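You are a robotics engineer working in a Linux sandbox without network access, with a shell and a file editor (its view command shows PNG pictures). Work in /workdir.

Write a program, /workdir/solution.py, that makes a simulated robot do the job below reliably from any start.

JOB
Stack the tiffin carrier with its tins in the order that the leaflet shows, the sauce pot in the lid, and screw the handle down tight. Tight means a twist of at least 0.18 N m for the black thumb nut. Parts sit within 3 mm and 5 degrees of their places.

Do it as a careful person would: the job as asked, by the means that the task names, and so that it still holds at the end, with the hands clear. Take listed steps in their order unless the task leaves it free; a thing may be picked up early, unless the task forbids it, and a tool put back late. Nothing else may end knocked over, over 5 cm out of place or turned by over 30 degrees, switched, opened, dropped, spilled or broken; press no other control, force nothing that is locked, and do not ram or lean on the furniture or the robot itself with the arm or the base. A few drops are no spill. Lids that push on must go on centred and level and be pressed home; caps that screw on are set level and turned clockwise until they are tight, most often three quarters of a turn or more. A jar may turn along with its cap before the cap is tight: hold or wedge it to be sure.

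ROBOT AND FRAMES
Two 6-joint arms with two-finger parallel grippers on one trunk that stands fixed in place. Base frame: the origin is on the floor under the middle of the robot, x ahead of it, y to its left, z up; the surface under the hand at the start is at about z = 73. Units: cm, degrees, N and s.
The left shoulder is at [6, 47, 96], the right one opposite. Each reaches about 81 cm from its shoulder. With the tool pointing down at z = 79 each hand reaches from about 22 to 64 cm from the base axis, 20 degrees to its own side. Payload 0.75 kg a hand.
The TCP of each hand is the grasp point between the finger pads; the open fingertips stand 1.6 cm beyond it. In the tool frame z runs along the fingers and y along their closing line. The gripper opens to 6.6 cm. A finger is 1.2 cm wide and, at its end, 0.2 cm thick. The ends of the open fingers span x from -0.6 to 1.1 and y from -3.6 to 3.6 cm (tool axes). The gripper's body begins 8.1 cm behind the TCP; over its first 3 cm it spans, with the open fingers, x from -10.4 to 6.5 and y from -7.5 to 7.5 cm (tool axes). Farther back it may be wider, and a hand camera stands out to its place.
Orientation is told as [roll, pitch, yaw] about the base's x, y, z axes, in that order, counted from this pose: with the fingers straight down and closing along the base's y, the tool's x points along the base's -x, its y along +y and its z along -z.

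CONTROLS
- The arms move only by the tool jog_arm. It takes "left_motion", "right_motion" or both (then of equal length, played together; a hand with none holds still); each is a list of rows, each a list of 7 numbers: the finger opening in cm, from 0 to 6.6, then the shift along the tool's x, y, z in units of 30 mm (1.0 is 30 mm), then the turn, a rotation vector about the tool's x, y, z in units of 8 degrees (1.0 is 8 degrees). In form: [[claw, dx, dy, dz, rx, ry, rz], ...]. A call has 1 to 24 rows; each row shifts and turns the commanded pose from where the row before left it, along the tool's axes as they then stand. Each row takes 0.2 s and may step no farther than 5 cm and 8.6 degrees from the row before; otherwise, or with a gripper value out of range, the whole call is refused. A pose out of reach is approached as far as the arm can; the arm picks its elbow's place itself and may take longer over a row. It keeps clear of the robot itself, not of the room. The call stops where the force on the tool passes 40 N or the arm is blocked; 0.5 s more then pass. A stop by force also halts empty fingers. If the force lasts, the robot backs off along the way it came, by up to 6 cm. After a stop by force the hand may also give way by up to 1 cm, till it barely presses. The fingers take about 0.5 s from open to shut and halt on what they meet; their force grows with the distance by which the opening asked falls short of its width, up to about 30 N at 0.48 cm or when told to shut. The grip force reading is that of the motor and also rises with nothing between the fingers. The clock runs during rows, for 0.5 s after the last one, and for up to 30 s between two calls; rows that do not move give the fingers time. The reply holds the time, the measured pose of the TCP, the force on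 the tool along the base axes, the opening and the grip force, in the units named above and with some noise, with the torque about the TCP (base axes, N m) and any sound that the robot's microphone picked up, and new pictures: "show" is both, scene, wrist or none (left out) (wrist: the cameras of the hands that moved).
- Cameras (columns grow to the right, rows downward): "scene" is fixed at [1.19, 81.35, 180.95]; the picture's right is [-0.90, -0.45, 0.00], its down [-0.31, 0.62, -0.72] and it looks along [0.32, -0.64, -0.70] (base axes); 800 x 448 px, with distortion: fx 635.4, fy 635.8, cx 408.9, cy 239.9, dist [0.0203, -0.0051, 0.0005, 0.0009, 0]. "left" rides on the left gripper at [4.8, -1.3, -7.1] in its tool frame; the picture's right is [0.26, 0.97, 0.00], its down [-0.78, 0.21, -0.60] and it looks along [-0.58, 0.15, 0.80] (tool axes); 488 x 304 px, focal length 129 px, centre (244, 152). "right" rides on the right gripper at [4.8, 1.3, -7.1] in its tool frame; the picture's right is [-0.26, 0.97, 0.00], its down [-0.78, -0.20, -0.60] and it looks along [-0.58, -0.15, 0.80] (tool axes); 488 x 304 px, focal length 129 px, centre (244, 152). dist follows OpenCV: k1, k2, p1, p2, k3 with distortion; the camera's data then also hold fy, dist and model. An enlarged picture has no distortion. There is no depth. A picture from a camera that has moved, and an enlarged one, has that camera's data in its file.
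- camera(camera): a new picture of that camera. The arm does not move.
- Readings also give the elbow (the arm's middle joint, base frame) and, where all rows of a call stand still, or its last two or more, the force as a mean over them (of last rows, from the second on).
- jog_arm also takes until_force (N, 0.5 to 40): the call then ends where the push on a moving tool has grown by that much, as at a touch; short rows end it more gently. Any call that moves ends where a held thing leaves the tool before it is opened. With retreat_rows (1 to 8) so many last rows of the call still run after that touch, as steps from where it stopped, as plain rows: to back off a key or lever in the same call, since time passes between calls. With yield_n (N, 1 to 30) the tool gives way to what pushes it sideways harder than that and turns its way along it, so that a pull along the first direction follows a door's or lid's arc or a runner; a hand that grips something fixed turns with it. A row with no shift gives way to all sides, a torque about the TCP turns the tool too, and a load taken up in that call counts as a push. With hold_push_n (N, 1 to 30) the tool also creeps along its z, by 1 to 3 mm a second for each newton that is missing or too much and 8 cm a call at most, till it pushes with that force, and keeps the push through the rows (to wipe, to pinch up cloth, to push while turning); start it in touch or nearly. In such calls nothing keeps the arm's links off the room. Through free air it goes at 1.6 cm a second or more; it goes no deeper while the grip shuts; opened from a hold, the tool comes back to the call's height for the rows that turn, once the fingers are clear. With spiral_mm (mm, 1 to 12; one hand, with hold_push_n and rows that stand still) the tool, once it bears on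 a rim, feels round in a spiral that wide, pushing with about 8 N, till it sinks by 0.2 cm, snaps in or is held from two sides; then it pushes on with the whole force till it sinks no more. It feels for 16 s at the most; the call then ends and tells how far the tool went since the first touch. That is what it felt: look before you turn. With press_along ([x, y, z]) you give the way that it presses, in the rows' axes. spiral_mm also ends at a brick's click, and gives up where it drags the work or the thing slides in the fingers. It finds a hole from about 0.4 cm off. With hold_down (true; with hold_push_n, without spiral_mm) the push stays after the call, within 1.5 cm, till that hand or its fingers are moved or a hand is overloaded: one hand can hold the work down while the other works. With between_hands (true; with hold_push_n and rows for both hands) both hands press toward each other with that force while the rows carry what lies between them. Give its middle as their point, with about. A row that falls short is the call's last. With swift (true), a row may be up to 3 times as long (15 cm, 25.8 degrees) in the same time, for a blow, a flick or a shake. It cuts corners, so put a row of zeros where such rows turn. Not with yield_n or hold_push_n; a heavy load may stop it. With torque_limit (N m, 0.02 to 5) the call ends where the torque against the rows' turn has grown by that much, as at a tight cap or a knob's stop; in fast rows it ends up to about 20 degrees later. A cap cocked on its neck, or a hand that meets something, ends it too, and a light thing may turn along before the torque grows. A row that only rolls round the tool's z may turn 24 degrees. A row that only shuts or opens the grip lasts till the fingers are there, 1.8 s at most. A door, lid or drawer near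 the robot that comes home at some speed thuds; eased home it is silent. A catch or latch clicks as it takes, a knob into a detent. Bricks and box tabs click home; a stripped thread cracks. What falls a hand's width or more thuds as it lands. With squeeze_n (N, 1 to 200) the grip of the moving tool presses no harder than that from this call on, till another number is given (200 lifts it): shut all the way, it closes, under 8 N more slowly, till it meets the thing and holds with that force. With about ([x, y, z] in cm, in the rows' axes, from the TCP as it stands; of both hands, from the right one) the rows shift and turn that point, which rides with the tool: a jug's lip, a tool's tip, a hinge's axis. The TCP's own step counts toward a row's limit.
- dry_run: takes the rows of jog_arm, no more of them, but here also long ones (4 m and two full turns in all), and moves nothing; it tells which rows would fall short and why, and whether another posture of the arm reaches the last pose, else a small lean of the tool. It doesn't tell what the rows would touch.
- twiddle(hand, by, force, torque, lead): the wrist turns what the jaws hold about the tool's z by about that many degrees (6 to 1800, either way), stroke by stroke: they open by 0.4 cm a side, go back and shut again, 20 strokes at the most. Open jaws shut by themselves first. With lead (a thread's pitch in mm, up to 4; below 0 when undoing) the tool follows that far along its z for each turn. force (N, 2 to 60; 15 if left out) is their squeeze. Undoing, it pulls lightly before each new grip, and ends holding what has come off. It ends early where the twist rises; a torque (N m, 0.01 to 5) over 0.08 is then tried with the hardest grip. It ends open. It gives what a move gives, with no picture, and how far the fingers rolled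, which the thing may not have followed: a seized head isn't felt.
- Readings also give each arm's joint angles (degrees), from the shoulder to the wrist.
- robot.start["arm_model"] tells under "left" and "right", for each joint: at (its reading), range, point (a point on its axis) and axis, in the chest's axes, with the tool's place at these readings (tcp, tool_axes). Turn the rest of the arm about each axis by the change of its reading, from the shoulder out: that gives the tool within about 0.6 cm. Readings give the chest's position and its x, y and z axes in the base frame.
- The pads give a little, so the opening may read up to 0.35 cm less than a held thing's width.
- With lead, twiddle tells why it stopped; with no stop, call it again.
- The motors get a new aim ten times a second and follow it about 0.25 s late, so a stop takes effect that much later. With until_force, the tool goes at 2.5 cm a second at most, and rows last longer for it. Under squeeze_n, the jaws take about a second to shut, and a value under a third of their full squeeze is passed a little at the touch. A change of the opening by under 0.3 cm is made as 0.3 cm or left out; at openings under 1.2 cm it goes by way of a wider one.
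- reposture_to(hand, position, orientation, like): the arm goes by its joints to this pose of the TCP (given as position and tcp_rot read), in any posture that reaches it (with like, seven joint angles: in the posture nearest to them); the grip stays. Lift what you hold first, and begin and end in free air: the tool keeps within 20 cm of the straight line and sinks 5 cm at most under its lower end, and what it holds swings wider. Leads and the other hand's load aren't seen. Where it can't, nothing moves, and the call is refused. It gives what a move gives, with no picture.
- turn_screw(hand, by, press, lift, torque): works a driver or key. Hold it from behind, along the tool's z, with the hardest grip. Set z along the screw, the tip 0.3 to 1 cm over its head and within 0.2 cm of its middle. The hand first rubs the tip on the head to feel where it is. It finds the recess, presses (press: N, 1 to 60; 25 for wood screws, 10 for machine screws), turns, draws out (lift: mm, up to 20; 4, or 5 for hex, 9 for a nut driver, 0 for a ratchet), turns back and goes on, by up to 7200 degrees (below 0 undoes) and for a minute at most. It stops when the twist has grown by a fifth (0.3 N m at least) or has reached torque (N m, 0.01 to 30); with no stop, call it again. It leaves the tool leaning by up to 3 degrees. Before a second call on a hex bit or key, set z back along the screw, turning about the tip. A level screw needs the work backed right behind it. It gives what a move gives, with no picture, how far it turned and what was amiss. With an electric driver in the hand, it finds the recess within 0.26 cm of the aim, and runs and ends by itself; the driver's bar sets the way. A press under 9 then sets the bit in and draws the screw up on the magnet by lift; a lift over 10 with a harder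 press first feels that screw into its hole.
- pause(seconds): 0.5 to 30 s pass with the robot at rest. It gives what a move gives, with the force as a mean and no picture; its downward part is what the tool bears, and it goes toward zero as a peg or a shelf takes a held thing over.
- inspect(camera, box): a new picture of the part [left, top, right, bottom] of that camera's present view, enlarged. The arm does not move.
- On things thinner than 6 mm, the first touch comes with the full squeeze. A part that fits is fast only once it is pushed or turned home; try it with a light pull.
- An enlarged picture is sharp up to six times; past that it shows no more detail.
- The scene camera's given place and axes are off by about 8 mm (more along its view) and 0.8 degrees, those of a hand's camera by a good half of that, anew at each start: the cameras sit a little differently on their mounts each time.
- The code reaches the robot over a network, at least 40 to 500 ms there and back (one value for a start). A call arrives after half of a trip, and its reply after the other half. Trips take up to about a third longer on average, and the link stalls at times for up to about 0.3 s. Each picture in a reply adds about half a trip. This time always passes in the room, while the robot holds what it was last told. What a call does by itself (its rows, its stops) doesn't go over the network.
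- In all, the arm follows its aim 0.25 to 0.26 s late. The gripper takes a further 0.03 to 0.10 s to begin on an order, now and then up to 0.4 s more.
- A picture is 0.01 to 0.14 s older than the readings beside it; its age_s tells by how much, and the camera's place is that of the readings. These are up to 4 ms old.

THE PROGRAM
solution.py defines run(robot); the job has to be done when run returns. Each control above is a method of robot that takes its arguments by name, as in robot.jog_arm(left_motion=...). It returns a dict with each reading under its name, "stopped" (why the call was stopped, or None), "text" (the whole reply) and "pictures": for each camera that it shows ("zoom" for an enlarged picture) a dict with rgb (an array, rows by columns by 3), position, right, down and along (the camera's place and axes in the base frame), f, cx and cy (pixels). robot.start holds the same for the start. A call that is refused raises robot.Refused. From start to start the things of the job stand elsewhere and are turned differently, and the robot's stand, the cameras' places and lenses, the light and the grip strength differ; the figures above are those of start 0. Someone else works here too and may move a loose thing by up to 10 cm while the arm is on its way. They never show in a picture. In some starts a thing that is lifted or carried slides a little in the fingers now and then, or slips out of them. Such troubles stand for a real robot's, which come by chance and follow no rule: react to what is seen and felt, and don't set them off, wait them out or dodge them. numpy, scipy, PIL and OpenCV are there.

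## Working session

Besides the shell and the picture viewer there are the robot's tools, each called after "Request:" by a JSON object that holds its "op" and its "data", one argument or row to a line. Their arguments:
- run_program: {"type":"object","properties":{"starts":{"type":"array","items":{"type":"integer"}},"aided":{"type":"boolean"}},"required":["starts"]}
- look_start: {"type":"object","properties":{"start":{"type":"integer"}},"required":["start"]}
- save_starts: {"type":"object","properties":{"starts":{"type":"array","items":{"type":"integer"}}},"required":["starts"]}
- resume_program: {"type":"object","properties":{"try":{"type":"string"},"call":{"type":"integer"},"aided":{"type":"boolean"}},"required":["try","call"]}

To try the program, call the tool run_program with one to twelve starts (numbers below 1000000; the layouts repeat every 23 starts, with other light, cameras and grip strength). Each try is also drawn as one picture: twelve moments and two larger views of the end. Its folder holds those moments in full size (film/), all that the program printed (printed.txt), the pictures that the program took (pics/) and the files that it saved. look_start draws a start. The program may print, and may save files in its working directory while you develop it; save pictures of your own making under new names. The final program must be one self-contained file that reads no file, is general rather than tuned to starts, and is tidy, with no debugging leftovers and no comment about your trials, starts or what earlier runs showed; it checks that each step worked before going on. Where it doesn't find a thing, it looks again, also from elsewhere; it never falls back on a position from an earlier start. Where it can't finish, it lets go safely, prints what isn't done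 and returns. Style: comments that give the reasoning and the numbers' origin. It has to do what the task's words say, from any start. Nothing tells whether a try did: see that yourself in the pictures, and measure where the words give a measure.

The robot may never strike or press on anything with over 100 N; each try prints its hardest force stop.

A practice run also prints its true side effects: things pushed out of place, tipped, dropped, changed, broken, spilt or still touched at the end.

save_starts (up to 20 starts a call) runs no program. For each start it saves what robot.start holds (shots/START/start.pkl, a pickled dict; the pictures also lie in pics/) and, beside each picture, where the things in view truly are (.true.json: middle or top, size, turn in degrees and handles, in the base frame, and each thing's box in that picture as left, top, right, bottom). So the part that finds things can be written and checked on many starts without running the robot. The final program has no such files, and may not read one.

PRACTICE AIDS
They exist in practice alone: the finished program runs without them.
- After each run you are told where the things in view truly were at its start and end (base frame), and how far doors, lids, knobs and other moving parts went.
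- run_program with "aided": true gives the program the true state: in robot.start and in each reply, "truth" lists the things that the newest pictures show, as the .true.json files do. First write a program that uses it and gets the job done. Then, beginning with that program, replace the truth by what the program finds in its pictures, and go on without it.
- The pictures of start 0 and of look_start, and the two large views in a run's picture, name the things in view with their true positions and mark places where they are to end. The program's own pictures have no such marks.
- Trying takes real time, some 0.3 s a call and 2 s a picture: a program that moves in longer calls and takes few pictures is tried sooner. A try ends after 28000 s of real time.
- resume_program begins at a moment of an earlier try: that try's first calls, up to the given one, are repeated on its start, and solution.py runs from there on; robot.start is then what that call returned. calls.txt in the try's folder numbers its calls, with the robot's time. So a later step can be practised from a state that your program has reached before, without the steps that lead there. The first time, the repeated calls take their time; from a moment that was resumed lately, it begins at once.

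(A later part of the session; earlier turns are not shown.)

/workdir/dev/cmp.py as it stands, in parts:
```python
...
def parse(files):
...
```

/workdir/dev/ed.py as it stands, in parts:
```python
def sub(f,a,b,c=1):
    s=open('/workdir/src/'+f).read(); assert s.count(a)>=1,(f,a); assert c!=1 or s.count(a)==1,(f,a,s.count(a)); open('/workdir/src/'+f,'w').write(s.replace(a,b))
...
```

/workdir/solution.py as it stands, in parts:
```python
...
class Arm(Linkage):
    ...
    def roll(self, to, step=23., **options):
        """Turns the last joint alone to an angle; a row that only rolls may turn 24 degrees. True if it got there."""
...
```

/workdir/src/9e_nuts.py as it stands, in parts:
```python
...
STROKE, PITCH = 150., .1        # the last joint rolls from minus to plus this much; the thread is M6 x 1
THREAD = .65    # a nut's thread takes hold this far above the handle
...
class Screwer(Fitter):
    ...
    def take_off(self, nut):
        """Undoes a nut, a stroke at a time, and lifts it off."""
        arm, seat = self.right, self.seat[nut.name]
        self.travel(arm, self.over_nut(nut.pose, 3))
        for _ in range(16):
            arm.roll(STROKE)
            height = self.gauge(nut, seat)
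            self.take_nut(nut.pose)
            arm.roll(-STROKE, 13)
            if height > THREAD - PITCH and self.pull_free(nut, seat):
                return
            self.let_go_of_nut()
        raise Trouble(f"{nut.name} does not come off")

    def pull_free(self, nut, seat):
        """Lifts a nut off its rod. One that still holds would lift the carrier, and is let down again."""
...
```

```bash
cd /workdir && python - <<'E'
exec(open('/workdir/dev/ed.py').read())
sub('src/9e_nuts.py','''            arm.roll(-STROKE, 13)
            if height > THREAD - PITCH and self.pull_free(nut, seat):''','''            if arm.roll(-STROKE, 13) and height > THREAD - PITCH and self.pull_free(nut, seat):''')
E
grep -n "def take_off" -A13 src/9e_nuts.py; cat dev/clean.py; python dev/clean.py /workdir/solution.py; grep -n "debug\|save(\|traceback\|open(\|pickle\|pp(" solution.py; wc solution.py; cp solution.py /tmp/solution_055.py; cp -r src /tmp/src_055
```

```text
90:    def take_off(self, nut):
91-        """Undoes a nut, a stroke at a time, and lifts it off."""
92-        arm, seat = self.right, self.seat[nut.name]
93-        self.travel(arm, self.over_nut(nut.pose, 3))
94-        for _ in range(16):
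95-            arm.roll(STROKE)
96-            height = self.gauge(nut, seat)
97-            self.take_nut(nut.pose)
98-            arm.roll(-STROKE, 13)
99-            if height > THREAD - PITCH and self.pull_free(nut, seat):
100-                return
101-            self.let_go_of_nut()
102-        raise Trouble(f"{nut.name} does not come off")
103-
"""Builds the clean file from src: drops debug()/save() statements, then lints it."""
import ast, glob, re, sys, collections
parts = [open(f).read().strip('\n') for f in sorted(glob.glob('/workdir/src/[1-9]*.py'))]
text = '\n\n\n'.join(parts) + '\n'
lines = text.split('\n')
drop = set()
for node in ast.walk(ast.parse(text)):
    if isinstance(node, ast.Expr) and isinstance(node.value, ast.Call) and getattr(node.value.func, 'id', '') in ('debug', 'save'):
        drop |= set(range(node.lineno - 1, node.end_lineno))
text = '\n'.join(l for i, l in enumerate(lines) if i not in drop)
out = sys.argv[1] if len(sys.argv) > 1 else '/workdir/final.py'
open(out, 'w').write(text)
tree = ast.parse(text)
loads = collections.Counter(n.id for n in ast.walk(tree) if isinstance(n, ast.Name) and isinstance(n.ctx, ast.Load))
attrs = collections.Counter(n.attr for n in ast.walk(tree) if isinstance(n, ast.Attribute) and isinstance(n.ctx, ast.Load))
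for n in ast.walk(tree):
    if isinstance(n, (ast.FunctionDef, ast.ClassDef)) and not loads[n.name] and not attrs[n.name] and n.name not in ('run', '__init__'):
        print('unused def', n.name, n.lineno)
    if isinstance(n, ast.Attribute) and isinstance(n.ctx, ast.Store) and not attrs[n.attr]: print('unused attr', n.attr, n.lineno)
    if isinstance(n, ast.FunctionDef):
        ld = {m.id for m in ast.walk(n) if isinstance(m, ast.Name) and isinstance(m.ctx, ast.Load)}
        ld |= {m.target.id for m in ast.walk(n) if isinstance(m, ast.AugAssign) and isinstance(m.target, ast.Name)}
        for m in ast.walk(n):
            if isinstance(m, ast.Name) and isinstance(m.ctx, ast.Store) and m.id not in ld and m.id != '_': print('unused local', n.name, m.id, m.lineno)
        for a in n.args.args:
            if a.arg not in ld and a.arg != 'self': print('unused arg', n.name, a.arg, n.lineno)
for n in tree.body:
    if isinstance(n, ast.Assign):
        for m in ast.walk(n):
            if isinstance(m, ast.Name) and isinstance(m.ctx, ast.Store) and not loads[m.id] and m.id != '_': print('unused global', m.id)
    if isinstance(n, (ast.Import, ast.ImportFrom)):
        for a in n.names:
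            if not loads[a.asname or a.name]: print('unused import', a.name)
import builtins
stores = {n.id for n in ast.walk(tree) if isinstance(n, ast.Name) and isinstance(n.ctx, ast.Store)} | {n.name for n in ast.walk(tree) if isinstance(n, (ast.FunctionDef, ast.ClassDef, ast.ExceptHandler))} | {a.arg for a in ast.walk(tree) if isinstance(a, ast.arg)} | {a.asname or a.name for a in ast.walk(tree) if isinstance(a, ast.alias)}
print('undefined', [k for k in loads if k not in stores and not hasattr(builtins, k)])
for i, l in enumerate(text.split('\n'), 1):
    if len(l) > 120: print('long', i, len(l))
    if l != l.rstrip(): print('trailing', i)
print(len(text.split('\n')), 'lines')
unused arg lines eye 276
undefined []
2388 lines
  2387  15304 121781 solution.pyTraceback (most recent call last):
  File "<stdin>", line 2, in <module>
  File "<string>", line 2, in sub
FileNotFoundError: [Errno 2] No such file or directory: '/workdir/src/src/9e_nuts.py'
```

```bash
cd /workdir && python - <<'E'
exec(open('/workdir/dev/ed.py').read())
sub('9e_nuts.py','''            arm.roll(-STROKE, 13)
            if height > THREAD - PITCH and self.pull_free(nut, seat):''','''            if arm.roll(-STROKE, 13) and height > THREAD - PITCH and self.pull_free(nut, seat):''')
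E
grep -n "def take_off" -A12 src/9e_nuts.py; python dev/clean.py /workdir/solution.py; grep -n "debug\|save(\|traceback\|open(\|pickle\|pp(" solution.py; wc solution.py; cp solution.py /tmp/solution_055.py; rm -rf /tmp/src_055; cp -r src /tmp/src_055; python -c "import ast;ast.parse(open('solution.py').read())"; python -c "import solution; print('ok')"; df -h /workdir /tmp | cat
```

```text
90:    def take_off(self, nut):
91-        """Undoes a nut, a stroke at a time, and lifts it off."""
92-        arm, seat = self.right, self.seat[nut.name]
93-        self.travel(arm, self.over_nut(nut.pose, 3))
94-        for _ in range(16):
95-            arm.roll(STROKE)
96-            height = self.gauge(nut, seat)
97-            self.take_nut(nut.pose)
98-            if arm.roll(-STROKE, 13) and height > THREAD - PITCH and self.pull_free(nut, seat):
99-                return
100-            self.let_go_of_nut()
101-        raise Trouble(f"{nut.name} does not come off")
102-
unused arg lines eye 276
undefined []
2387 lines
  2386  15305 121773 solution.py
ok
Filesystem      Size  Used Avail Use% Mounted on
/dev/vda        252G   11G   71G  14% /
/dev/vda        252G   11G   71G  14% /
```

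Request:
{"op": "run_program", "data": {
  "starts": [132,133,134,135,136,137,138,139,140,141,142,143]
}}

```text
start 132: the program ran to its end; ended at 1313 s after 1095 calls; force stops 0; side effects: none; picture: runs/055_start132/film.png
truly, at the start (base frame, cm): green enamel tin middle [33.0, -31.8, 75.6], turned -90.0 degrees; red enamel tin middle [48.5, 9.2, 75.6], turned -90.0 degrees; white enamel tin middle [48.5, -31.8, 75.6], turned -90.0 degrees; yellow enamel tin middle [33.0, 9.2, 75.6], turned -90.0 degrees; carrier lid middle [37.8, 29.4, 74.6], turned 149.0 degrees; orange sauce pot middle [23.0, 4.2, 75.1], turned 42.0 degrees; carrier handle middle [28.2, -46.7, 76.4], turned -20.0 degrees; black thumb nut middle [20.9, -35.2, 74.3], turned -94.0 degrees; black thumb nut middle [33.7, -57.2, 74.0], turned -83.0 degrees; carrier frame middle [42.5, -11.3, 83.0], turned -90.0 degrees; blue prep board middle [39.5, -11.3, 73.4], turned -90.0 degrees; tiffin leaflet middle [70.9, -14.7, 86.3], turned -92.0 degrees
truly, at the end (base frame, cm): green enamel tin middle [42.5, -14.3, 76.3], turned 123.0 degrees; red enamel tin middle [42.6, -14.4, 79.9], turned -58.0 degrees; white enamel tin middle [42.5, -14.4, 83.5], turned 122.0 degrees; yellow enamel tin middle [42.6, -14.4, 87.1], turned 122.0 degrees; carrier lid middle [42.5, -14.4, 89.7], turned 122.0 degrees; orange sauce pot middle [42.5, -14.3, 90.7], turned -71.0 degrees; carrier handle middle [42.5, -14.4, 92.3], turned 122.0 degrees; black thumb nut middle [46.5, -20.6, 91.2], turned 28.0 degrees; black thumb nut middle [38.6, -8.1, 91.2], turned 140.0 degrees
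The carrier is stacked; its nuts have borne 0.42 and 0.29 N m.

start 133: the program ran to its end; ended at 1115 s after 713 calls; force stops 1, the hardest at 47 N; side effects: none; picture: runs/055_start133/film.png
truly, at the start (base frame, cm): green enamel tin middle [31.1, -22.7, 75.6], turned 105.0 degrees; red enamel tin middle [53.5, 14.2, 75.6], turned -90.0 degrees; white enamel tin middle [51.8, -27.3, 75.6], turned 24.0 degrees; yellow enamel tin middle [33.2, 13.4, 75.6], turned 131.0 degrees; carrier lid middle [56.8, 35.6, 74.6], turned 109.0 degrees; orange sauce pot middle [29.5, 33.7, 75.1], turned -93.0 degrees; carrier handle middle [51.0, -42.8, 76.4], turned 0.0 degrees; black thumb nut middle [55.6, -49.0, 74.8], turned -145.0 degrees; black thumb nut middle [28.9, -42.7, 74.8], turned -117.0 degrees; carrier frame middle [47.5, -6.3, 83.0], turned -90.0 degrees; blue prep board middle [44.5, -6.3, 73.4], turned -90.0 degrees; tiffin leaflet middle [73.5, -11.5, 86.3], turned -91.0 degrees
truly, at the end (base frame, cm): green enamel tin middle [41.4, -13.5, 76.4], turned -82.0 degrees; red enamel tin middle [41.3, -13.4, 80.0], turned -82.0 degrees; white enamel tin middle [41.4, -13.5, 83.6], turned 98.0 degrees; yellow enamel tin middle [41.4, -13.5, 87.2], turned 98.0 degrees; carrier lid middle [41.5, -13.4, 89.8], turned -82.0 degrees; orange sauce pot middle [31.5, -22.8, 75.1], turned 0.0 degrees; carrier handle middle [34.8, -10.9, 88.7], turned 41.0 degrees; black thumb nut middle [34.7, -9.0, 75.1], turned -91.0 degrees; black thumb nut middle [28.9, -42.7, 74.8], turned -117.0 degrees
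Trouble: the handle is not where it was
Trouble: the right arm stopped: stopped in row 7 (right hand): the held thing left the tool; the commanded pose is now the measured one
Trouble: the handle is not where it was
Trouble: the handle is not where it was
Trouble: the right arm stopped: stopped in row 21 (right hand): the force on the tool passed its limit at 47 N (the readings are from after the stop); the commanded pose is now the measured one
Trouble: the handle is not where it was
Giving up: six tries at one step have failed
Not done: fitting the handle, fitting the nut 1, fitting the nut 2, tightening the nuts.

start 134: the program ran to its end; ended at 1658 s after 1151 calls; force stops 0; side effects: none; picture: runs/055_start134/film.png
truly, at the start (base frame, cm): green enamel tin middle [31.3, -26.2, 75.6], turned -118.0 degrees; red enamel tin middle [53.5, 9.2, 75.6], turned -90.0 degrees; white enamel tin middle [53.5, -31.8, 75.6], turned -90.0 degrees; yellow enamel tin middle [35.4, 9.8, 75.6], turned -86.0 degrees; carrier lid middle [49.4, 33.0, 74.6], turned 129.0 degrees; orange sauce pot middle [35.1, 31.1, 75.1], turned -118.0 degrees; carrier handle middle [39.7, -56.1, 76.1], turned -67.0 degrees; black thumb nut middle [29.8, -46.3, 74.8], turned -2.0 degrees; black thumb nut middle [52.9, -54.8, 74.8], turned -66.0 degrees; blue prep board middle [44.5, -11.3, 73.4], turned -90.0 degrees; carrier frame middle [47.5, -11.3, 83.0], turned -90.0 degrees
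truly, at the end (base frame, cm): green enamel tin middle [44.6, -14.8, 76.3], turned 120.0 degrees; red enamel tin middle [44.7, -14.7, 79.9], turned -61.0 degrees; white enamel tin middle [44.7, -14.7, 83.5], turned 120.0 degrees; yellow enamel tin middle [44.7, -14.7, 87.1], turned 119.0 degrees; carrier lid middle [44.6, -14.7, 89.7], turned 119.0 degrees; orange sauce pot middle [44.7, -14.7, 90.7], turned -23.0 degrees; carrier handle middle [44.6, -14.7, 92.3], turned -61.0 degrees; black thumb nut middle [40.9, -8.3, 91.2], turned -46.0 degrees; black thumb nut middle [48.2, -21.2, 91.2], turned -175.0 degrees
Trouble: the left arm stopped: stopped in row 6 (left hand): the held thing left the tool; the commanded pose is now the measured one
The carrier is stacked; its nuts have borne 0.34 and 0.27 N m.

start 135: the program ran to its end; ended at 1352 s after 1096 calls; force stops 0; side effects: none; picture: runs/055_start135/film.png
truly, at the start (base frame, cm): green enamel tin middle [43.0, -26.8, 75.6], turned -90.0 degrees; red enamel tin middle [57.6, 14.7, 75.6], turned 105.0 degrees; white enamel tin middle [58.5, -26.8, 75.6], turned -90.0 degrees; yellow enamel tin middle [43.0, 14.2, 75.6], turned -90.0 degrees; carrier lid middle [54.9, 38.6, 74.5], turned -122.0 degrees; orange sauce pot middle [38.7, 29.7, 75.1], turned 116.0 degrees; carrier handle middle [32.3, -46.5, 76.1], turned 77.0 degrees; black thumb nut middle [48.7, -48.4, 74.8], turned -80.0 degrees; black thumb nut middle [55.5, -49.7, 74.8], turned -169.0 degrees; blue prep board middle [49.5, -6.3, 73.4], turned -90.0 degrees; carrier frame middle [52.5, -6.3, 83.0], turned -90.0 degrees
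truly, at the end (base frame, cm): green enamel tin middle [41.7, -11.3, 76.3], turned -52.0 degrees; red enamel tin middle [41.6, -11.3, 79.9], turned 128.0 degrees; white enamel tin middle [41.7, -11.3, 83.5], turned -52.0 degrees; yellow enamel tin middle [41.6, -11.3, 87.1], turned -52.0 degrees; carrier lid middle [41.6, -11.3, 89.7], turned -52.0 degrees; orange sauce pot middle [41.6, -11.2, 90.7], turned 105.0 degrees; carrier handle middle [41.5, -11.3, 92.3], turned -52.0 degrees; black thumb nut middle [37.1, -5.4, 91.2], turned 132.0 degrees; black thumb nut middle [46.2, -17.1, 91.2], turned 123.0 degrees
The carrier is stacked; its nuts have borne 0.29 and 0.27 N m.

start 136: the program ran to its end; ended at 1692 s after 1080 calls; force stops 0; side effects: none; picture: runs/055_start136/film.png
truly, at the start (base frame, cm): green enamel tin middle [31.9, -19.3, 75.6], turned 100.0 degrees; red enamel tin middle [53.5, 14.2, 75.6], turned -90.0 degrees; white enamel tin middle [55.9, -43.7, 75.6], turned 131.0 degrees; yellow enamel tin middle [38.0, 14.2, 75.6], turned -90.0 degrees; carrier lid middle [45.5, 34.6, 74.6], turned 154.0 degrees; orange sauce pot middle [30.8, 38.7, 74.9], turned -169.0 degrees; carrier handle middle [34.8, -44.8, 76.4], turned 8.0 degrees; black thumb nut middle [31.5, -38.0, 74.8], turned -122.0 degrees; black thumb nut middle [35.2, -54.0, 74.0], turned 14.0 degrees; blue prep board middle [44.5, -6.3, 73.4], turned -90.0 degrees; carrier frame middle [47.5, -6.3, 83.0], turned -90.0 degrees
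truly, at the end (base frame, cm): green enamel tin middle [44.2, -14.4, 76.3], turned -60.0 degrees; red enamel tin middle [44.1, -14.4, 79.9], turned -60.0 degrees; white enamel tin middle [44.1, -14.4, 83.5], turned 120.0 degrees; yellow enamel tin middle [44.1, -14.4, 87.1], turned -60.0 degrees; carrier lid middle [44.1, -14.4, 89.7], turned -60.0 degrees; orange sauce pot middle [44.0, -14.5, 90.7], turned -179.0 degrees; carrier handle middle [44.1, -14.6, 92.3], turned 120.0 degrees; black thumb nut middle [40.4, -8.1, 91.2], turned 54.0 degrees; black thumb nut middle [47.8, -20.9, 91.2], turned 123.0 degrees
Trouble: the yellow tin is not where it was
The carrier is stacked; its nuts have borne 0.35 and 0.29 N m.

start 137: the program ran to its end; ended at 1837 s after 1389 calls; force stops 0; side effects: none; picture: runs/055_start137/film.png
truly, at the start (base frame, cm): green enamel tin middle [33.1, -31.2, 75.6], turned 88.0 degrees; red enamel tin middle [53.5, 14.2, 75.6], turned -90.0 degrees; white enamel tin middle [53.5, -26.8, 75.6], turned -90.0 degrees; yellow enamel tin middle [33.0, 11.4, 75.6], turned 104.0 degrees; carrier lid middle [51.3, 34.4, 74.6], turned 86.0 degrees; orange sauce pot middle [30.1, 35.8, 75.1], turned 52.0 degrees; carrier handle middle [49.3, -43.1, 76.4], turned -161.0 degrees; black thumb nut middle [44.8, -51.8, 74.0], turned 81.0 degrees; black thumb nut middle [50.8, -52.2, 74.0], turned 86.0 degrees; carrier frame middle [47.5, -6.3, 83.0], turned -90.0 degrees; blue prep board middle [44.5, -6.3, 73.4], turned -90.0 degrees; tiffin leaflet middle [75.8, 1.6, 86.3], turned -89.0 degrees
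truly, at the end (base frame, cm): green enamel tin middle [44.6, -14.9, 76.3], turned 102.0 degrees; red enamel tin middle [44.5, -14.9, 79.9], turned -78.0 degrees; white enamel tin middle [44.5, -14.9, 83.5], turned 102.0 degrees; yellow enamel tin middle [44.6, -14.9, 87.1], turned 102.0 degrees; carrier lid middle [44.6, -15.0, 89.7], turned -78.0 degrees; orange sauce pot middle [44.5, -14.9, 90.7], turned -149.0 degrees; carrier handle middle [44.5, -14.9, 92.3], turned -78.0 degrees; black thumb nut middle [46.1, -22.2, 91.2], turned -25.0 degrees; black thumb nut middle [43.0, -7.7, 91.2], turned 108.0 degrees
Trouble: the green tin would not go on
Trouble: the fingers missed a nut on its rod
Trouble: the fingers missed a nut on its rod
The carrier is stacked; its nuts have borne 0.47 and 0.32 N m.

start 138: the program ran to its end; ended at 1360 s after 1081 calls; force stops 0; side effects: none; picture: runs/055_start138/film.png
truly, at the start (base frame, cm): green enamel tin middle [36.2, -23.2, 75.6], turned -95.0 degrees; red enamel tin middle [55.7, 15.2, 75.6], turned -176.0 degrees; white enamel tin middle [58.5, -31.8, 75.6], turned -90.0 degrees; yellow enamel tin middle [36.8, 0.3, 75.6], turned -117.0 degrees; carrier lid middle [60.4, 31.4, 74.6], turned 166.0 degrees; orange sauce pot middle [32.7, 25.7, 75.1], turned 108.0 degrees; carrier handle middle [55.3, -49.9, 76.4], turned -27.0 degrees; black thumb nut middle [40.4, -35.8, 74.8], turned 14.0 degrees; black thumb nut middle [41.9, -42.8, 74.8], turned 98.0 degrees; blue prep board middle [49.5, -11.3, 73.4], turned -90.0 degrees; carrier frame middle [52.5, -11.3, 83.0], turned -90.0 degrees
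truly, at the end (base frame, cm): green enamel tin middle [46.9, -17.0, 76.3], turned -65.0 degrees; red enamel tin middle [46.9, -17.0, 79.9], turned -65.0 degrees; white enamel tin middle [47.0, -17.0, 83.5], turned -65.0 degrees; yellow enamel tin middle [46.9, -17.0, 87.1], turned -65.0 degrees; carrier lid middle [47.0, -17.0, 89.7], turned 115.0 degrees; orange sauce pot middle [47.0, -17.0, 90.7], turned -31.0 degrees; carrier handle middle [46.9, -16.9, 92.3], turned 115.0 degrees; black thumb nut middle [50.0, -23.7, 91.2], turned -158.0 degrees; black thumb nut middle [43.8, -10.3, 91.2], turned -3.0 degrees
The carrier is stacked; its nuts have borne 0.28 and 0.27 N m.

start 139: the program ran to its end; ended at 1283 s after 1052 calls; force stops 0; side effects: none; picture: runs/055_start139/film.png
truly, at the start (base frame, cm): green enamel tin middle [32.2, -30.6, 75.6], turned 66.0 degrees; red enamel tin middle [53.5, 14.2, 75.6], turned -90.0 degrees; white enamel tin middle [53.5, -26.8, 75.6], turned -90.0 degrees; yellow enamel tin middle [35.8, 15.9, 75.6], turned 16.0 degrees; carrier lid middle [52.4, 39.7, 74.4], turned -72.0 degrees; orange sauce pot middle [30.9, 29.7, 75.1], turned 9.0 degrees; carrier handle middle [55.8, -46.2, 76.4], turned 62.0 degrees; black thumb nut middle [38.3, -10.3, 74.8], turned -53.0 degrees; black thumb nut middle [47.9, -38.1, 74.8], turned 9.0 degrees; carrier frame middle [47.5, -6.3, 83.0], turned -90.0 degrees; blue prep board middle [44.5, -6.3, 73.4], turned -90.0 degrees; tiffin leaflet middle [77.1, -10.7, 86.3], turned -94.0 degrees
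truly, at the end (base frame, cm): green enamel tin middle [43.2, -14.3, 76.3], turned -57.0 degrees; red enamel tin middle [43.1, -14.3, 79.9], turned -56.0 degrees; white enamel tin middle [43.2, -14.3, 83.5], turned 124.0 degrees; yellow enamel tin middle [43.2, -14.2, 87.1], turned -56.0 degrees; carrier lid middle [43.2, -14.3, 89.7], turned -57.0 degrees; orange sauce pot middle [43.2, -14.3, 90.7], turned 9.0 degrees; carrier handle middle [43.1, -14.2, 92.3], turned 124.0 degrees; black thumb nut middle [47.2, -20.4, 91.2], turned -167.0 degrees; black thumb nut middle [39.0, -8.1, 91.2], turned 36.0 degrees
The carrier is stacked; its nuts have borne 0.29 and 0.26 N m.

start 140: the program ran to its end; ended at 1805 s after 1145 calls; force stops 0; side effects: none; picture: runs/055_start140/film.png
truly, at the start (base frame, cm): green enamel tin middle [38.0, -26.8, 75.6], turned -90.0 degrees; red enamel tin middle [53.5, 14.2, 75.6], turned -90.0 degrees; white enamel tin middle [52.5, -25.8, 75.6], turned 77.0 degrees; yellow enamel tin middle [36.6, 15.9, 75.6], turned 88.0 degrees; carrier lid middle [50.1, 37.8, 74.6], turned 157.0 degrees; orange sauce pot middle [31.5, 35.9, 75.1], turned -49.0 degrees; carrier handle middle [55.8, -43.7, 76.4], turned -9.0 degrees; black thumb nut middle [40.8, -50.1, 74.8], turned 126.0 degrees; black thumb nut middle [37.1, -43.3, 74.8], turned 28.0 degrees; carrier frame middle [47.5, -6.3, 83.0], turned -90.0 degrees; blue prep board middle [44.5, -6.3, 73.4], turned -90.0 degrees; tiffin leaflet middle [75.7, -3.2, 86.3], turned -84.0 degrees
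truly, at the end (base frame, cm): green enamel tin middle [43.3, -12.3, 76.3], turned -61.0 degrees; red enamel tin middle [43.2, -12.3, 79.9], turned -60.0 degrees; white enamel tin middle [43.3, -12.4, 83.5], turned -60.0 degrees; yellow enamel tin middle [43.2, -12.4, 87.1], turned 120.0 degrees; carrier lid middle [43.3, -12.4, 89.7], turned -61.0 degrees; orange sauce pot middle [43.2, -12.3, 90.7], turned -73.0 degrees; carrier handle middle [43.2, -12.3, 92.3], turned 119.0 degrees; black thumb nut middle [39.6, -5.9, 91.2], turned 65.0 degrees; black thumb nut middle [46.9, -18.8, 91.2], turned -101.0 degrees
Trouble: the pot is not where it was
The carrier is stacked; its nuts have borne 0.27 and 0.26 N m.

start 141: the program ran to its end; ended at 1626 s after 1150 calls; force stops 0; side effects: none; picture: runs/055_start141/film.png
truly, at the start (base frame, cm): green enamel tin middle [42.3, -42.6, 75.6], turned -83.0 degrees; red enamel tin middle [63.5, 14.2, 75.6], turned -90.0 degrees; white enamel tin middle [63.5, -26.8, 75.6], turned -90.0 degrees; yellow enamel tin middle [46.1, 14.2, 75.6], turned 150.0 degrees; carrier lid middle [63.1, 35.2, 74.6], turned 10.0 degrees; orange sauce pot middle [38.2, 38.5, 74.9], turned -33.0 degrees; carrier handle middle [60.1, -48.9, 76.4], turned -179.0 degrees; black thumb nut middle [46.9, -12.2, 74.8], turned 148.0 degrees; black thumb nut middle [63.2, -39.8, 74.8], turned -176.0 degrees; blue prep board middle [54.5, -6.3, 73.4], turned -90.0 degrees; carrier frame middle [57.5, -6.3, 83.0], turned -90.0 degrees
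truly, at the end (base frame, cm): green enamel tin middle [46.7, -16.0, 76.3], turned 113.0 degrees; red enamel tin middle [46.6, -15.9, 79.9], turned -67.0 degrees; white enamel tin middle [46.7, -15.9, 83.5], turned -67.0 degrees; yellow enamel tin middle [46.7, -15.9, 87.1], turned 113.0 degrees; carrier lid middle [46.7, -15.9, 89.7], turned -67.0 degrees; orange sauce pot middle [46.6, -15.8, 90.7], turned -103.0 degrees; carrier handle middle [46.6, -15.9, 92.3], turned -67.0 degrees; black thumb nut middle [49.6, -22.7, 91.2], turned 76.0 degrees; black thumb nut middle [43.7, -9.1, 91.2], turned -21.0 degrees
Trouble: the fingers missed the handle
Trouble: the fingers missed the handle
The carrier is stacked; its nuts have borne 0.31 and 0.30 N m.

start 142: the program ran to its end; ended at 1837 s after 1163 calls; force stops 0; side effects: none; picture: runs/055_start142/film.png
truly, at the start (base frame, cm): green enamel tin middle [35.6, -33.2, 75.6], turned 169.0 degrees; red enamel tin middle [53.5, 14.2, 75.6], turned -90.0 degrees; white enamel tin middle [53.5, -26.8, 75.6], turned -90.0 degrees; yellow enamel tin middle [32.5, 11.8, 75.6], turned 81.0 degrees; carrier lid middle [50.0, 38.1, 74.5], turned -153.0 degrees; orange sauce pot middle [26.4, 31.9, 74.9], turned 139.0 degrees; carrier handle middle [51.0, -42.8, 76.4], turned 0.0 degrees; black thumb nut middle [42.4, -47.5, 74.8], turned 29.0 degrees; black thumb nut middle [53.8, -52.0, 74.0], turned -15.0 degrees; carrier frame middle [47.5, -6.3, 83.0], turned -90.0 degrees; blue prep board middle [44.5, -6.3, 73.4], turned -90.0 degrees; tiffin leaflet middle [76.4, -12.0, 86.3], turned -96.0 degrees
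truly, at the end (base frame, cm): green enamel tin middle [42.0, -15.5, 76.3], turned -58.0 degrees; red enamel tin middle [42.1, -15.5, 79.9], turned -59.0 degrees; white enamel tin middle [42.0, -15.5, 83.5], turned 122.0 degrees; yellow enamel tin middle [42.1, -15.5, 87.1], turned 122.0 degrees; carrier lid middle [42.0, -15.5, 89.7], turned 122.0 degrees; orange sauce pot middle [42.0, -15.5, 90.7], turned 170.0 degrees; carrier handle middle [42.0, -15.4, 92.3], turned 122.0 degrees; black thumb nut middle [38.2, -9.1, 91.2], turned -169.0 degrees; black thumb nut middle [45.9, -21.7, 91.2], turned -35.0 degrees
Trouble: the yellow tin is not where it was
Trouble: the right arm stopped: stopped in row 6 (right hand): the held thing left the tool; the commanded pose is now the measured one
The carrier is stacked; its nuts have borne 0.27 and 0.27 N m.

start 143: the program ran to its end; ended at 1862 s after 1416 calls; force stops 0; side effects: none; picture: runs/055_start143/film.png
truly, at the start (base frame, cm): green enamel tin middle [38.0, -26.8, 75.6], turned -90.0 degrees; red enamel tin middle [53.5, 14.2, 75.6], turned -90.0 degrees; white enamel tin middle [53.5, -26.8, 75.6], turned -90.0 degrees; yellow enamel tin middle [32.9, 17.9, 75.6], turned 98.0 degrees; carrier lid middle [51.8, 36.0, 74.6], turned -157.0 degrees; orange sauce pot middle [37.8, 34.1, 75.1], turned -163.0 degrees; carrier handle middle [51.4, -48.8, 76.4], turned -21.0 degrees; black thumb nut middle [37.8, -45.9, 74.8], turned 65.0 degrees; black thumb nut middle [32.9, -45.1, 74.8], turned -177.0 degrees; carrier frame middle [47.5, -6.3, 83.0], turned -90.0 degrees; blue prep board middle [44.5, -6.3, 73.4], turned -90.0 degrees; tiffin leaflet middle [74.8,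 -8.6, 86.3], turned -91.0 degrees
truly, at the end (base frame, cm): green enamel tin middle [41.1, -12.6, 76.4], turned -37.0 degrees; red enamel tin middle [41.1, -12.6, 80.0], turned -37.0 degrees; white enamel tin middle [41.1, -12.6, 83.6], turned 143.0 degrees; yellow enamel tin middle [41.1, -12.6, 87.2], turned -37.0 degrees; carrier lid middle [41.1, -12.5, 89.9], turned 143.0 degrees; orange sauce pot middle [41.1, -12.5, 90.8], turned 130.0 degrees; carrier handle middle [41.0, -12.5, 92.4], turned 143.0 degrees; black thumb nut middle [48.6, -27.5, 74.8], turned 16.0 degrees; black thumb nut middle [35.2, -8.1, 91.2], turned 67.0 degrees
Trouble: the fingers missed a nut on its rod
Trouble: the fingers missed a nut on its rod
Trouble: the handle is not where it was
Giving up: the parts keep coming out of place
Not done: fitting the nut 2, tightening the nuts.
```

```bash
cd /workdir; ls runs/055_start133 | head; ls runs/055_start133/pics | wc -l; sed -n 1,5p runs/055_start133/calls.txt | cut -c1-250; cat dev/m.py; cat dev/mk.sh; cat dev/r8.py; cat dev/util.py; cat dev/full.py
```

```text
calls.txt
film
film.png
pics
printed.txt
solution.py
600
1 1.8 s jog_arm
2 3.0 s jog_arm
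3 4.6 s jog_arm
4 5.4 s reposture_to
5 9.4 s jog_arm
import sys,glob,cv2,numpy as np
# m.py run_dir [ncols width] patterns...
d=glob.glob('/workdir/runs/'+sys.argv[1]+'*')[0];nc=int(sys.argv[2]);w=int(sys.argv[3]);fs=[]
for p in sys.argv[4:]: fs+=sorted(glob.glob(f'{d}/{p}' if '/' in p else f'{d}/rep/{p.zfill(4) if p.isdigit() else p}*.png'))
ims=[]
for f in fs:
    i=cv2.imread(f);i=cv2.resize(i,(w,int(i.shape[0]*w/i.shape[1])),interpolation=cv2.INTER_AREA if w<i.shape[1] else cv2.INTER_CUBIC);cv2.putText(i,f.split('/')[-1][:-4],(3,14),0,.5,(0,0,255),1);ims.append(i)
H=max(i.shape[0] for i in ims);o=np.zeros((H*((len(ims)+nc-1)//nc),w*nc,3),np.uint8)
for k,a in enumerate(ims): o[k//nc*H:k//nc*H+a.shape[0],k%nc*w:k%nc*w+w]=a
cv2.imwrite('/workdir/pics/a.png',o);print(len(fs))
#!/bin/bash
# mk.sh tail.py : build solution.py from src + dev harness + tail
cd /workdir; cat src/[1-9]*.py dev/harness.py $(for f in "$@"; do echo dev/$f; done) > solution.py
def rest(job, until):
    try:
        for _ in range(10):
            if job.part[until] not in job.fitted or job.unfitted()[0].name in ('pot', 'handle'):
                job.persist(job.fit_next); save(job,'installed '+job.fitted[-1].name)
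    except Trouble as e: print('GIVE UP',e)
    job.finished=True; job.leave()
def run(robot):
    t=robot.start['time']; print(t)
    if t>1000:
        job = load(robot, '/workdir/runs/051_start122/rep/observe_680.pkl'); job.join(job.part['handle'])
        job.persist(job.check_top)
        return rest(job, 'nut 1')
    rim = t>690
    job = load(robot, '/workdir/runs/051_start126/rep/observe_443.pkl' if rim else '/workdir/runs/051_start129/rep/observe_452.pkl')
    pot, seat, arm = job.part['pot'], job.seat['pot'], job.right
    off = inv(seat.pose)[:3,:3] @ ([1.0, 1.2, 0] if rim else [1.5, -4.75, 0])
    s2 = seat._replace(pose=seat.pose @ shift(*off))
    arm.settle(job.over(pot, s2, 2.), .2); arm.settle(job.over(pot, s2, 1.15 if rim else 0), .1, 3, .3)
    pot.place = Place(job.frame.pose @ seat.pose, HELD); arm.grip(6.2); arm.move(shift(z=4) @ arm.tool, .5)
    job.look(False); job.join(pot)
    if rim:
        # skip the check before the handle, so that the handle has to come off again
        check, job.check_top = job.check_top, lambda: None
        _s = save
        globals()['save'] = lambda *a, **k: None
        job.persist(job.fit_next); del job.check_top
        globals()['save'] = _s
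        debug('HANDLE ON')
    rest(job, 'nut 1' if rim else 'handle')
def reshape(job):
    for t in job.part.values():
        if t is not job.frame: t.solids=tuple(SHAPES[t.kind])
    job.frame.solids=tuple(SHAPES['frame'])+tuple(s.moved(*job.seat[n].pose[[0,2],3]) for n in job.seat if job.part[n] not in job.world.things for s in job.part[n].solids)
def say(arm,tag): print(NOW(),tag,arm.reply['text'].split('\n')[:1],arm.reply['stopped'],pp(arm.tool),arm.force,arm.reply['right_ft_torque'],arm.gap,arm.joints(arm.read))
def upgrade(job):
    """Brings a job saved by run 037 up to date."""
    job.fitted=[job.part[n] for n in job.seat if job.part[n] not in job.world.things];job.finished=False
    for t in job.part.values():
        if not hasattr(t,'grasp'): t.grasp=t.home=None
        if t.kind=='handle' and t in job.fitted:
            g=[g for g in grasps('handle',1) if g.fits and not g.cost]
            t.grasp=max(g,key=lambda g:job.right.ease(job.frame.pose@job.seat['handle'].pose@g.pose))
    for a in job.arms:
        t=job.load(a) or (job.part['nut 1'] if a is job.right and hasattr(job,'grasp') and job.part['handle'] in job.fitted else None)
        if t and hasattr(job,'grasp'): t.grasp,t.home=job.grasp[a],job.home[a]
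    return job
def finish(job, tighten=True):
    try:
        for _ in range(8):
            if job.unfitted(): job.persist(job.fit_next); save(job,'installed '+job.fitted[-1].name)
        if tighten: print({name: job.persist(job.tighten, job.seat[name]) for name in ("nut 2", "nut 1", "nut 2")})
        job.finished=True
    except Trouble as e: print('GIVE UP',e)
    job.leave()
_run = run
class _Enough(BaseException): pass
_note = Arm.note
def _n2(s, reply):
    if getattr(s.robot, 'n', 0) > 2300: raise _Enough()
    _note(s, reply)
Arm.note = _n2
def run(robot):
    t0 = time.time(); rb = Counted(robot)
    try: _run(rb)
    except _Enough: print('CALL BUDGET SPENT')
    print('calls', rb.n, 'real', round(time.time() - t0), 'sim', rb.last.get('time'))
```

View /workdir/runs/055_start133/film.png

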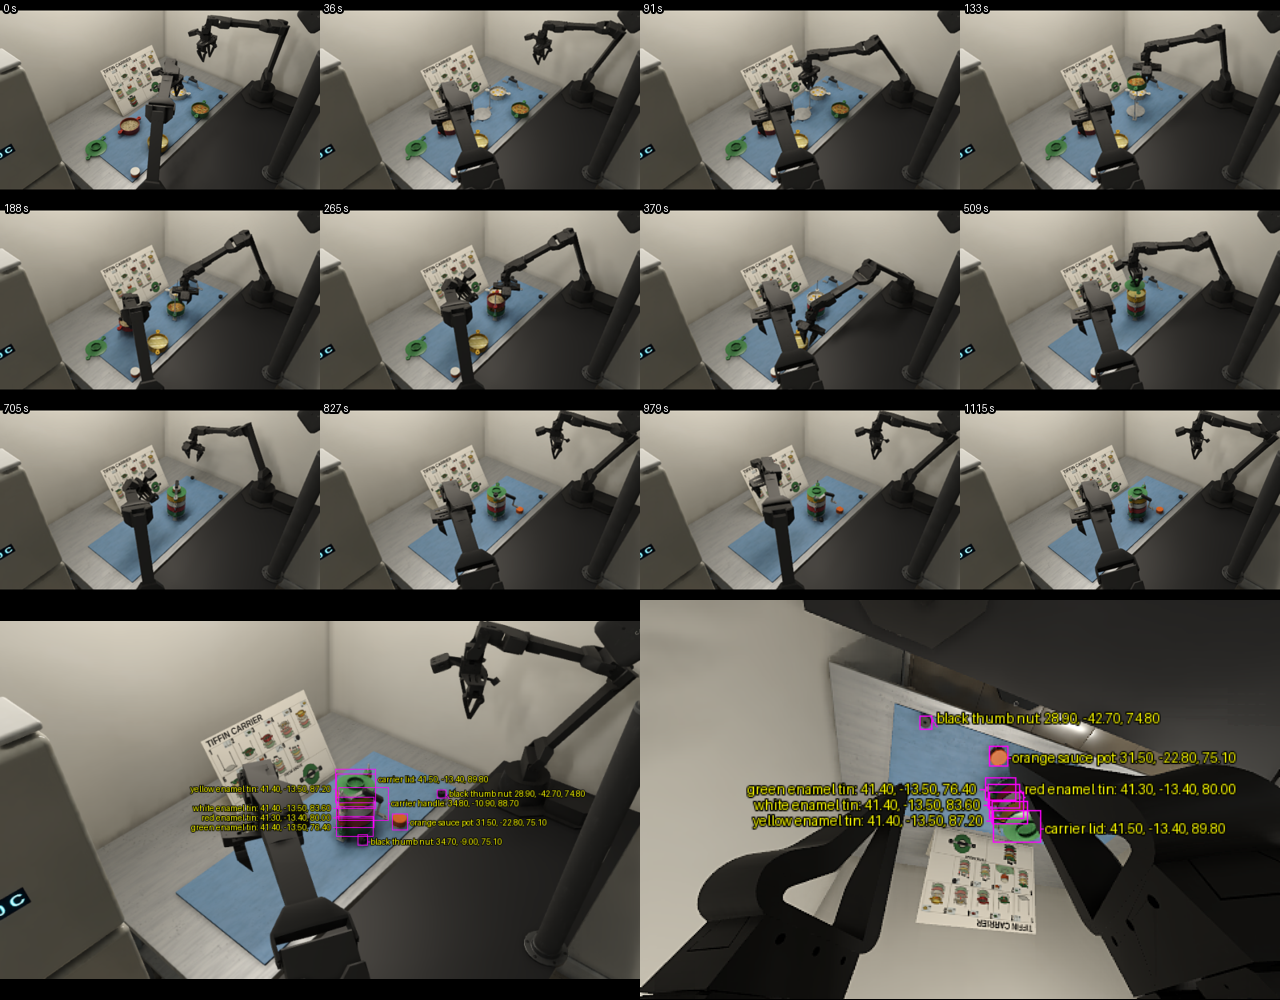

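View /workdir/runs/055_start143/film.png

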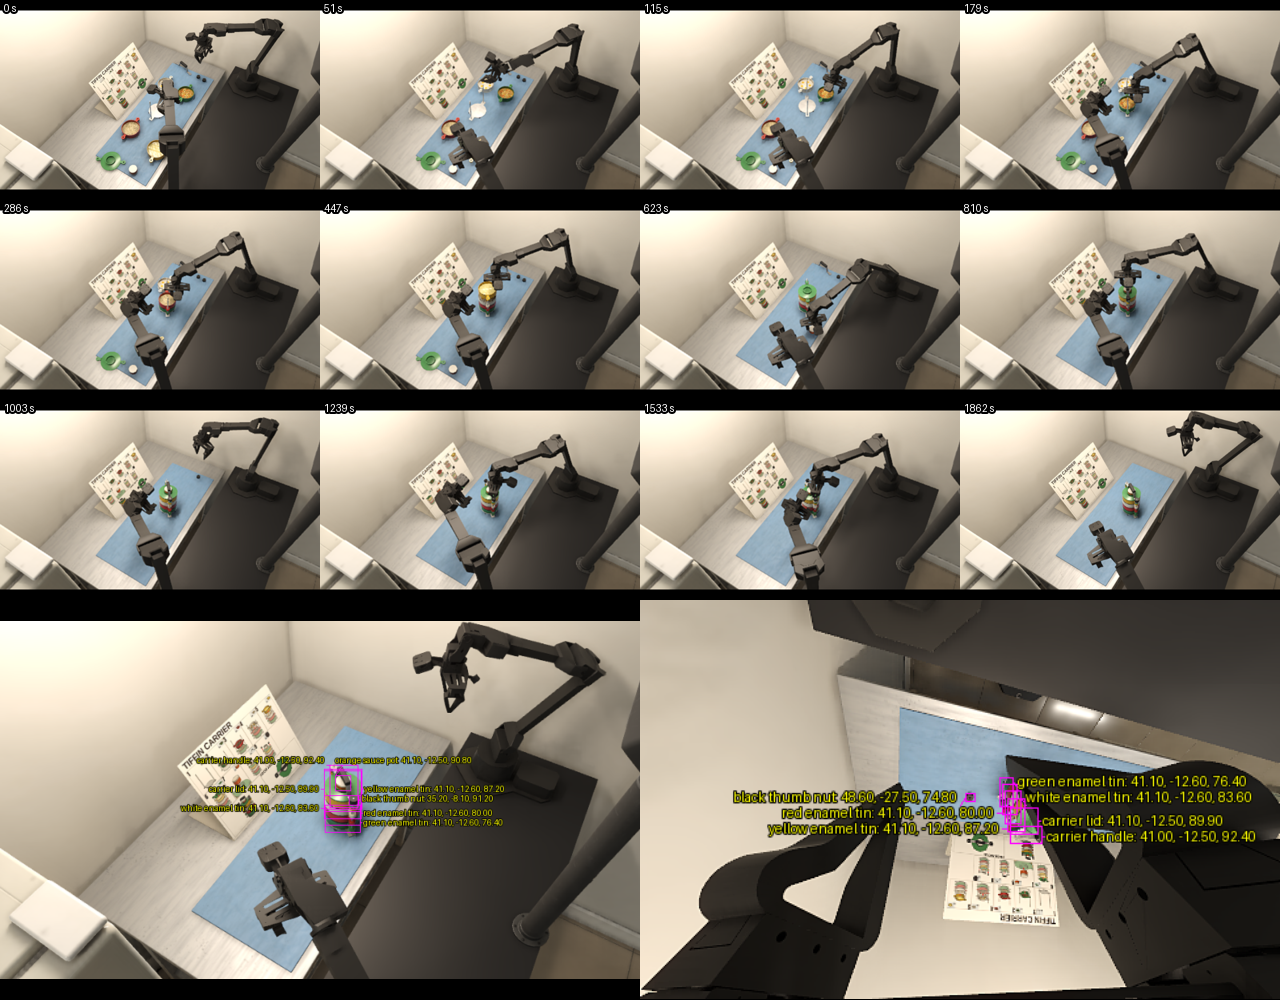

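```bash
cd /workdir && ls runs/055_start133/pics | sed -n '1,4p;590,600p'; ls runs/055_start143/pics | tail -4; ls runs/055_start133/film; sed -n '500,713p' runs/055_start133/calls.txt | awk '{printf "%s:%s:%s  ", $1,$2,$4} END{print ""}'; cat dev/harness.py
```

```text
000_left.json
000_left.png
000_right.json
000_right.png
746_right.png
748_right.json
748_right.png
750_right.json
750_right.png
752_right.json
752_right.png
754_right.json
754_right.png
763_right.json
763_right.png
997_zoom.json
997_zoom.png
998_zoom.json
998_zoom.png
00_0s.png
01_36s.png
02_91s.png
03_133s.png
04_188s.png
05_265s.png
06_370s.png
07_509s.png
08_705s.png
09_827s.png
10_979s.png
11_1115s.png
500:673.3:camera  501:673.9:inspect  502:675.1:jog_arm  503:675.2:camera  504:675.3:camera  505:675.9:inspect  506:676.0:inspect  507:678.3:jog_arm  508:678.4:camera  509:678.5:camera  510:679.1:inspect  511:679.2:inspect  512:680.4:inspect  513:682.2:jog_arm  514:683.0:jog_arm  515:683.8:jog_arm  516:685.0:jog_arm  517:685.1:camera  518:685.3:camera  519:685.9:inspect  520:686.1:inspect  521:687.5:inspect  522:690.1:jog_arm  523:691.2:jog_arm  524:692.6:jog_arm  525:694.6:jog_arm  526:694.7:camera  527:694.9:camera  528:695.4:inspect  529:695.5:inspect  530:696.3:inspect  531:696.5:inspect  532:704.7:jog_arm  533:706.1:jog_arm  534:706.2:camera  535:706.3:inspect  536:708.3:jog_arm  537:708.4:camera  538:708.5:inspect  539:710.4:jog_arm  540:711.2:jog_arm  541:712.2:jog_arm  542:713.0:jog_arm  543:714.5:jog_arm  544:716.5:jog_arm  545:716.6:camera  546:722.5:jog_arm  547:725.5:jog_arm  548:725.6:camera  549:726.1:camera  550:726.2:camera  551:726.8:inspect  552:729.1:camera  553:729.3:camera  554:729.9:inspect  555:730.0:inspect  556:731.2:inspect  557:731.3:inspect  558:732.7:camera  559:732.9:camera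  560:733.5:inspect  561:734.6:jog_arm  562:734.7:camera  563:734.8:camera  564:735.4:inspect  565:737.4:jog_arm  566:737.5:camera  567:737.6:camera  568:738.3:inspect  569:739.2:inspect  570:741.0:jog_arm  571:741.8:jog_arm  572:742.6:jog_arm  573:744.4:jog_arm  574:746.2:jog_arm  575:747.2:jog_arm  576:747.3:camera  577:747.5:camera  578:748.8:inspect  579:749.6:inspect  580:751.9:jog_arm  581:753.3:jog_arm  582:754.7:jog_arm  583:754.8:camera  584:755.0:camera  585:755.5:inspect  586:758.8:jog_arm  587:760.5:jog_arm  588:761.6:jog_arm  589:763.0:jog_arm  590:764.2:jog_arm  591:766.9:jog_arm  592:767.0:camera  593:767.2:camera  594:767.8:inspect  595:774.7:jog_arm  596:779.0:jog_arm  597:779.1:camera  598:785.6:jog_arm  599:785.7:camera  600:792.5:jog_arm  601:792.6:camera  602:799.8:jog_arm  603:799.9:camera  604:809.5:jog_arm  605:811.3:jog_arm  606:811.4:camera  607:819.3:jog_arm  608:819.4:camera  609:827.3:jog_arm  610:832.6:jog_arm  611:832.7:camera  612:842.0:jog_arm  613:844.4:jog_arm  614:844.5:camera  615:854.4:jog_arm  616:856.0:jog_arm  617:861.1:jog_arm  618:861.2:camera  619:861.3:camera  620:861.9:inspect  621:862.4:inspect  622:864.7:jog_arm  623:865.5:jog_arm  624:866.7:jog_arm  625:867.5:jog_arm  626:868.3:jog_arm  627:869.7:jog_arm  628:875.1:jog_arm  629:876.3:jog_arm  630:877.5:jog_arm  631:878.7:jog_arm  632:879.9:jog_arm  633:881.1:jog_arm  634:881.2:camera  635:881.4:camera  636:882.0:inspect  637:882.8:inspect  638:889.6:jog_arm  639:892.1:jog_arm  640:893.4:jog_arm  641:894.6:jog_arm  642:895.8:jog_arm  643:897.2:jog_arm  644:898.6:jog_arm  645:899.4:reposture_to  646:905.0:jog_arm  647:906.2:jog_arm  648:911.2:jog_arm  649:911.3:camera  650:911.5:camera  651:912.1:inspect  652:917.6:jog_arm  653:920.2:jog_arm  654:920.3:camera  655:926.3:jog_arm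  656:926.4:camera  657:931.3:jog_arm  658:932.5:jog_arm  659:933.7:jog_arm  660:935.1:jog_arm  661:940.6:jog_arm  662:942.0:jog_arm  663:946.5:jog_arm  664:946.6:camera  665:954.1:jog_arm  666:958.8:jog_arm  667:958.9:camera  668:966.5:jog_arm  669:971.2:jog_arm  670:971.3:camera  671:978.7:jog_arm  672:978.8:camera  673:986.5:jog_arm  674:986.6:camera  675:995.2:jog_arm  676:1000.5:jog_arm  677:1000.5:camera  678:1010.0:jog_arm  679:1014.0:jog_arm  680:1014.1:camera  681:1024.5:jog_arm  682:1024.6:camera  683:1029.2:jog_arm  684:1030.4:jog_arm  685:1031.6:jog_arm  686:1033.0:jog_arm  687:1037.1:jog_arm  688:1041.2:jog_arm  689:1041.2:camera  690:1048.2:jog_arm  691:1048.3:camera  692:1056.9:jog_arm  693:1057.0:camera  694:1066.0:jog_arm  695:1066.1:camera  696:1074.2:jog_arm  697:1074.3:camera  698:1082.5:jog_arm  699:1082.7:camera  700:1090.3:jog_arm  701:1091.6:jog_arm  702:1092.8:jog_arm  703:1094.0:jog_arm  704:1095.4:jog_arm  705:1096.2:reposture_to  706:1098.9:jog_arm  707:1099.0:camera  708:1103.5:jog_arm  709:1104.7:jog_arm  710:1105.9:jog_arm  711:1107.3:jog_arm  712:1112.4:jog_arm  713:1114.6:jog_arm  
import pickle, time, sys, os, glob, traceback
np.set_printoptions(precision=2, suppress=True, linewidth=200, legacy="1.25")
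class Counted:
    def __init__(s, robot, n=0): s.r, s.n, s.start, s.Refused, s.last = robot, n, robot.start, robot.Refused, robot.start
    def __getattr__(s, k):
        f = getattr(s.r, k)
        def call(**a):
            s.last = f(**a); s.n += 1
            if k in ('camera', 'inspect'):
                os.makedirs('rep', exist_ok=True)
                for name, p in s.last['pictures'].items():
                    cv2.imwrite('rep/%04d_%s.png' % (s.n, name), p['rgb'][:, :, ::-1]); pickle.dump({q: v for q, v in p.items() if q != 'rgb'}, open('rep/%04d_%s.pkl' % (s.n, name), 'wb'))
            else: open('moves.txt', 'a').write('%d %s %s\n' % (s.n, k, s.last['text'].replace('\n', ' | ')))
            return s.last
        return call
class _P(pickle.Pickler):
    def persistent_id(s, o):
        if isinstance(o, Counted): return 'robot'
        if isinstance(o, type) and o.__name__ in globals() and globals()[o.__name__] is o and o.__module__ == Counted.__module__: return 'c:' + o.__name__
        if isinstance(o, dict) and 'pictures' in o: return 'reply'
        if o is Grasp: return 'c:Grasp'
        if _rb[0] and o is _rb[0].Refused: return 'refused'
def save(job, tag='', extra=None, name='state'):
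    rb = job.arms[0].robot; os.makedirs('rep', exist_ok=True)
    with open(f'rep/{name}_{rb.n}.pkl', 'wb') as f: _P(f).dump((job, extra))
    if tag: debug('SAVED', tag)
def load(robot, path, cls=None, extra=False):
    rb = Counted(robot, int(path.split('_')[-1][:-4])) if hasattr(robot, 'Refused') else robot
    class U(pickle.Unpickler):
        def persistent_load(s, p): return rb if p == 'robot' else getattr(robot, 'Refused', KeyError) if p == 'refused' else getattr(robot, 'start', {}) if p == 'reply' else globals().get(p[2:], Job)
    job, e = U(open(path, 'rb')).load()
    if cls: job.__class__ = cls
    return (job, e) if extra else job
def resume(robot, run, n, cls=None): return load(robot, glob.glob(f'/workdir/runs/{run}*/rep/state_{n}.pkl')[0], cls)
LOG = [None]
def debug(*a): print(NOW(), *[round(float(x), 2) if isinstance(x, (float, np.floating)) else x for x in a], file=LOG[0], flush=True)
_rb = [None]
def NOW(): return '[%s]' % (_rb[0].n if _rb[0] else '')
_init = Counted.__init__
def _i2(s, *a): _init(s, *a); _rb[0] = s
Counted.__init__ = _i2
def pp(T): return '%s h%.1f t%.1f' % (T[:3, 3], heading(T), tilt(T))
#ONLINE
LOG[0] = open('log.txt', 'a')
def _wrap(cls, name):
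    f = getattr(cls, name)
    def g(self, *a, **k):
        save(self, '', (a, k), name)
        return f(self, *a, **k)
    setattr(cls, name, g)
for _n in ("observe", "pick", "gauge", "examine", "seek"):
    for _c in (Scout, Worker, Fitter, Screwer, Job):
        if _n in _c.__dict__: _wrap(_c, _n)
```

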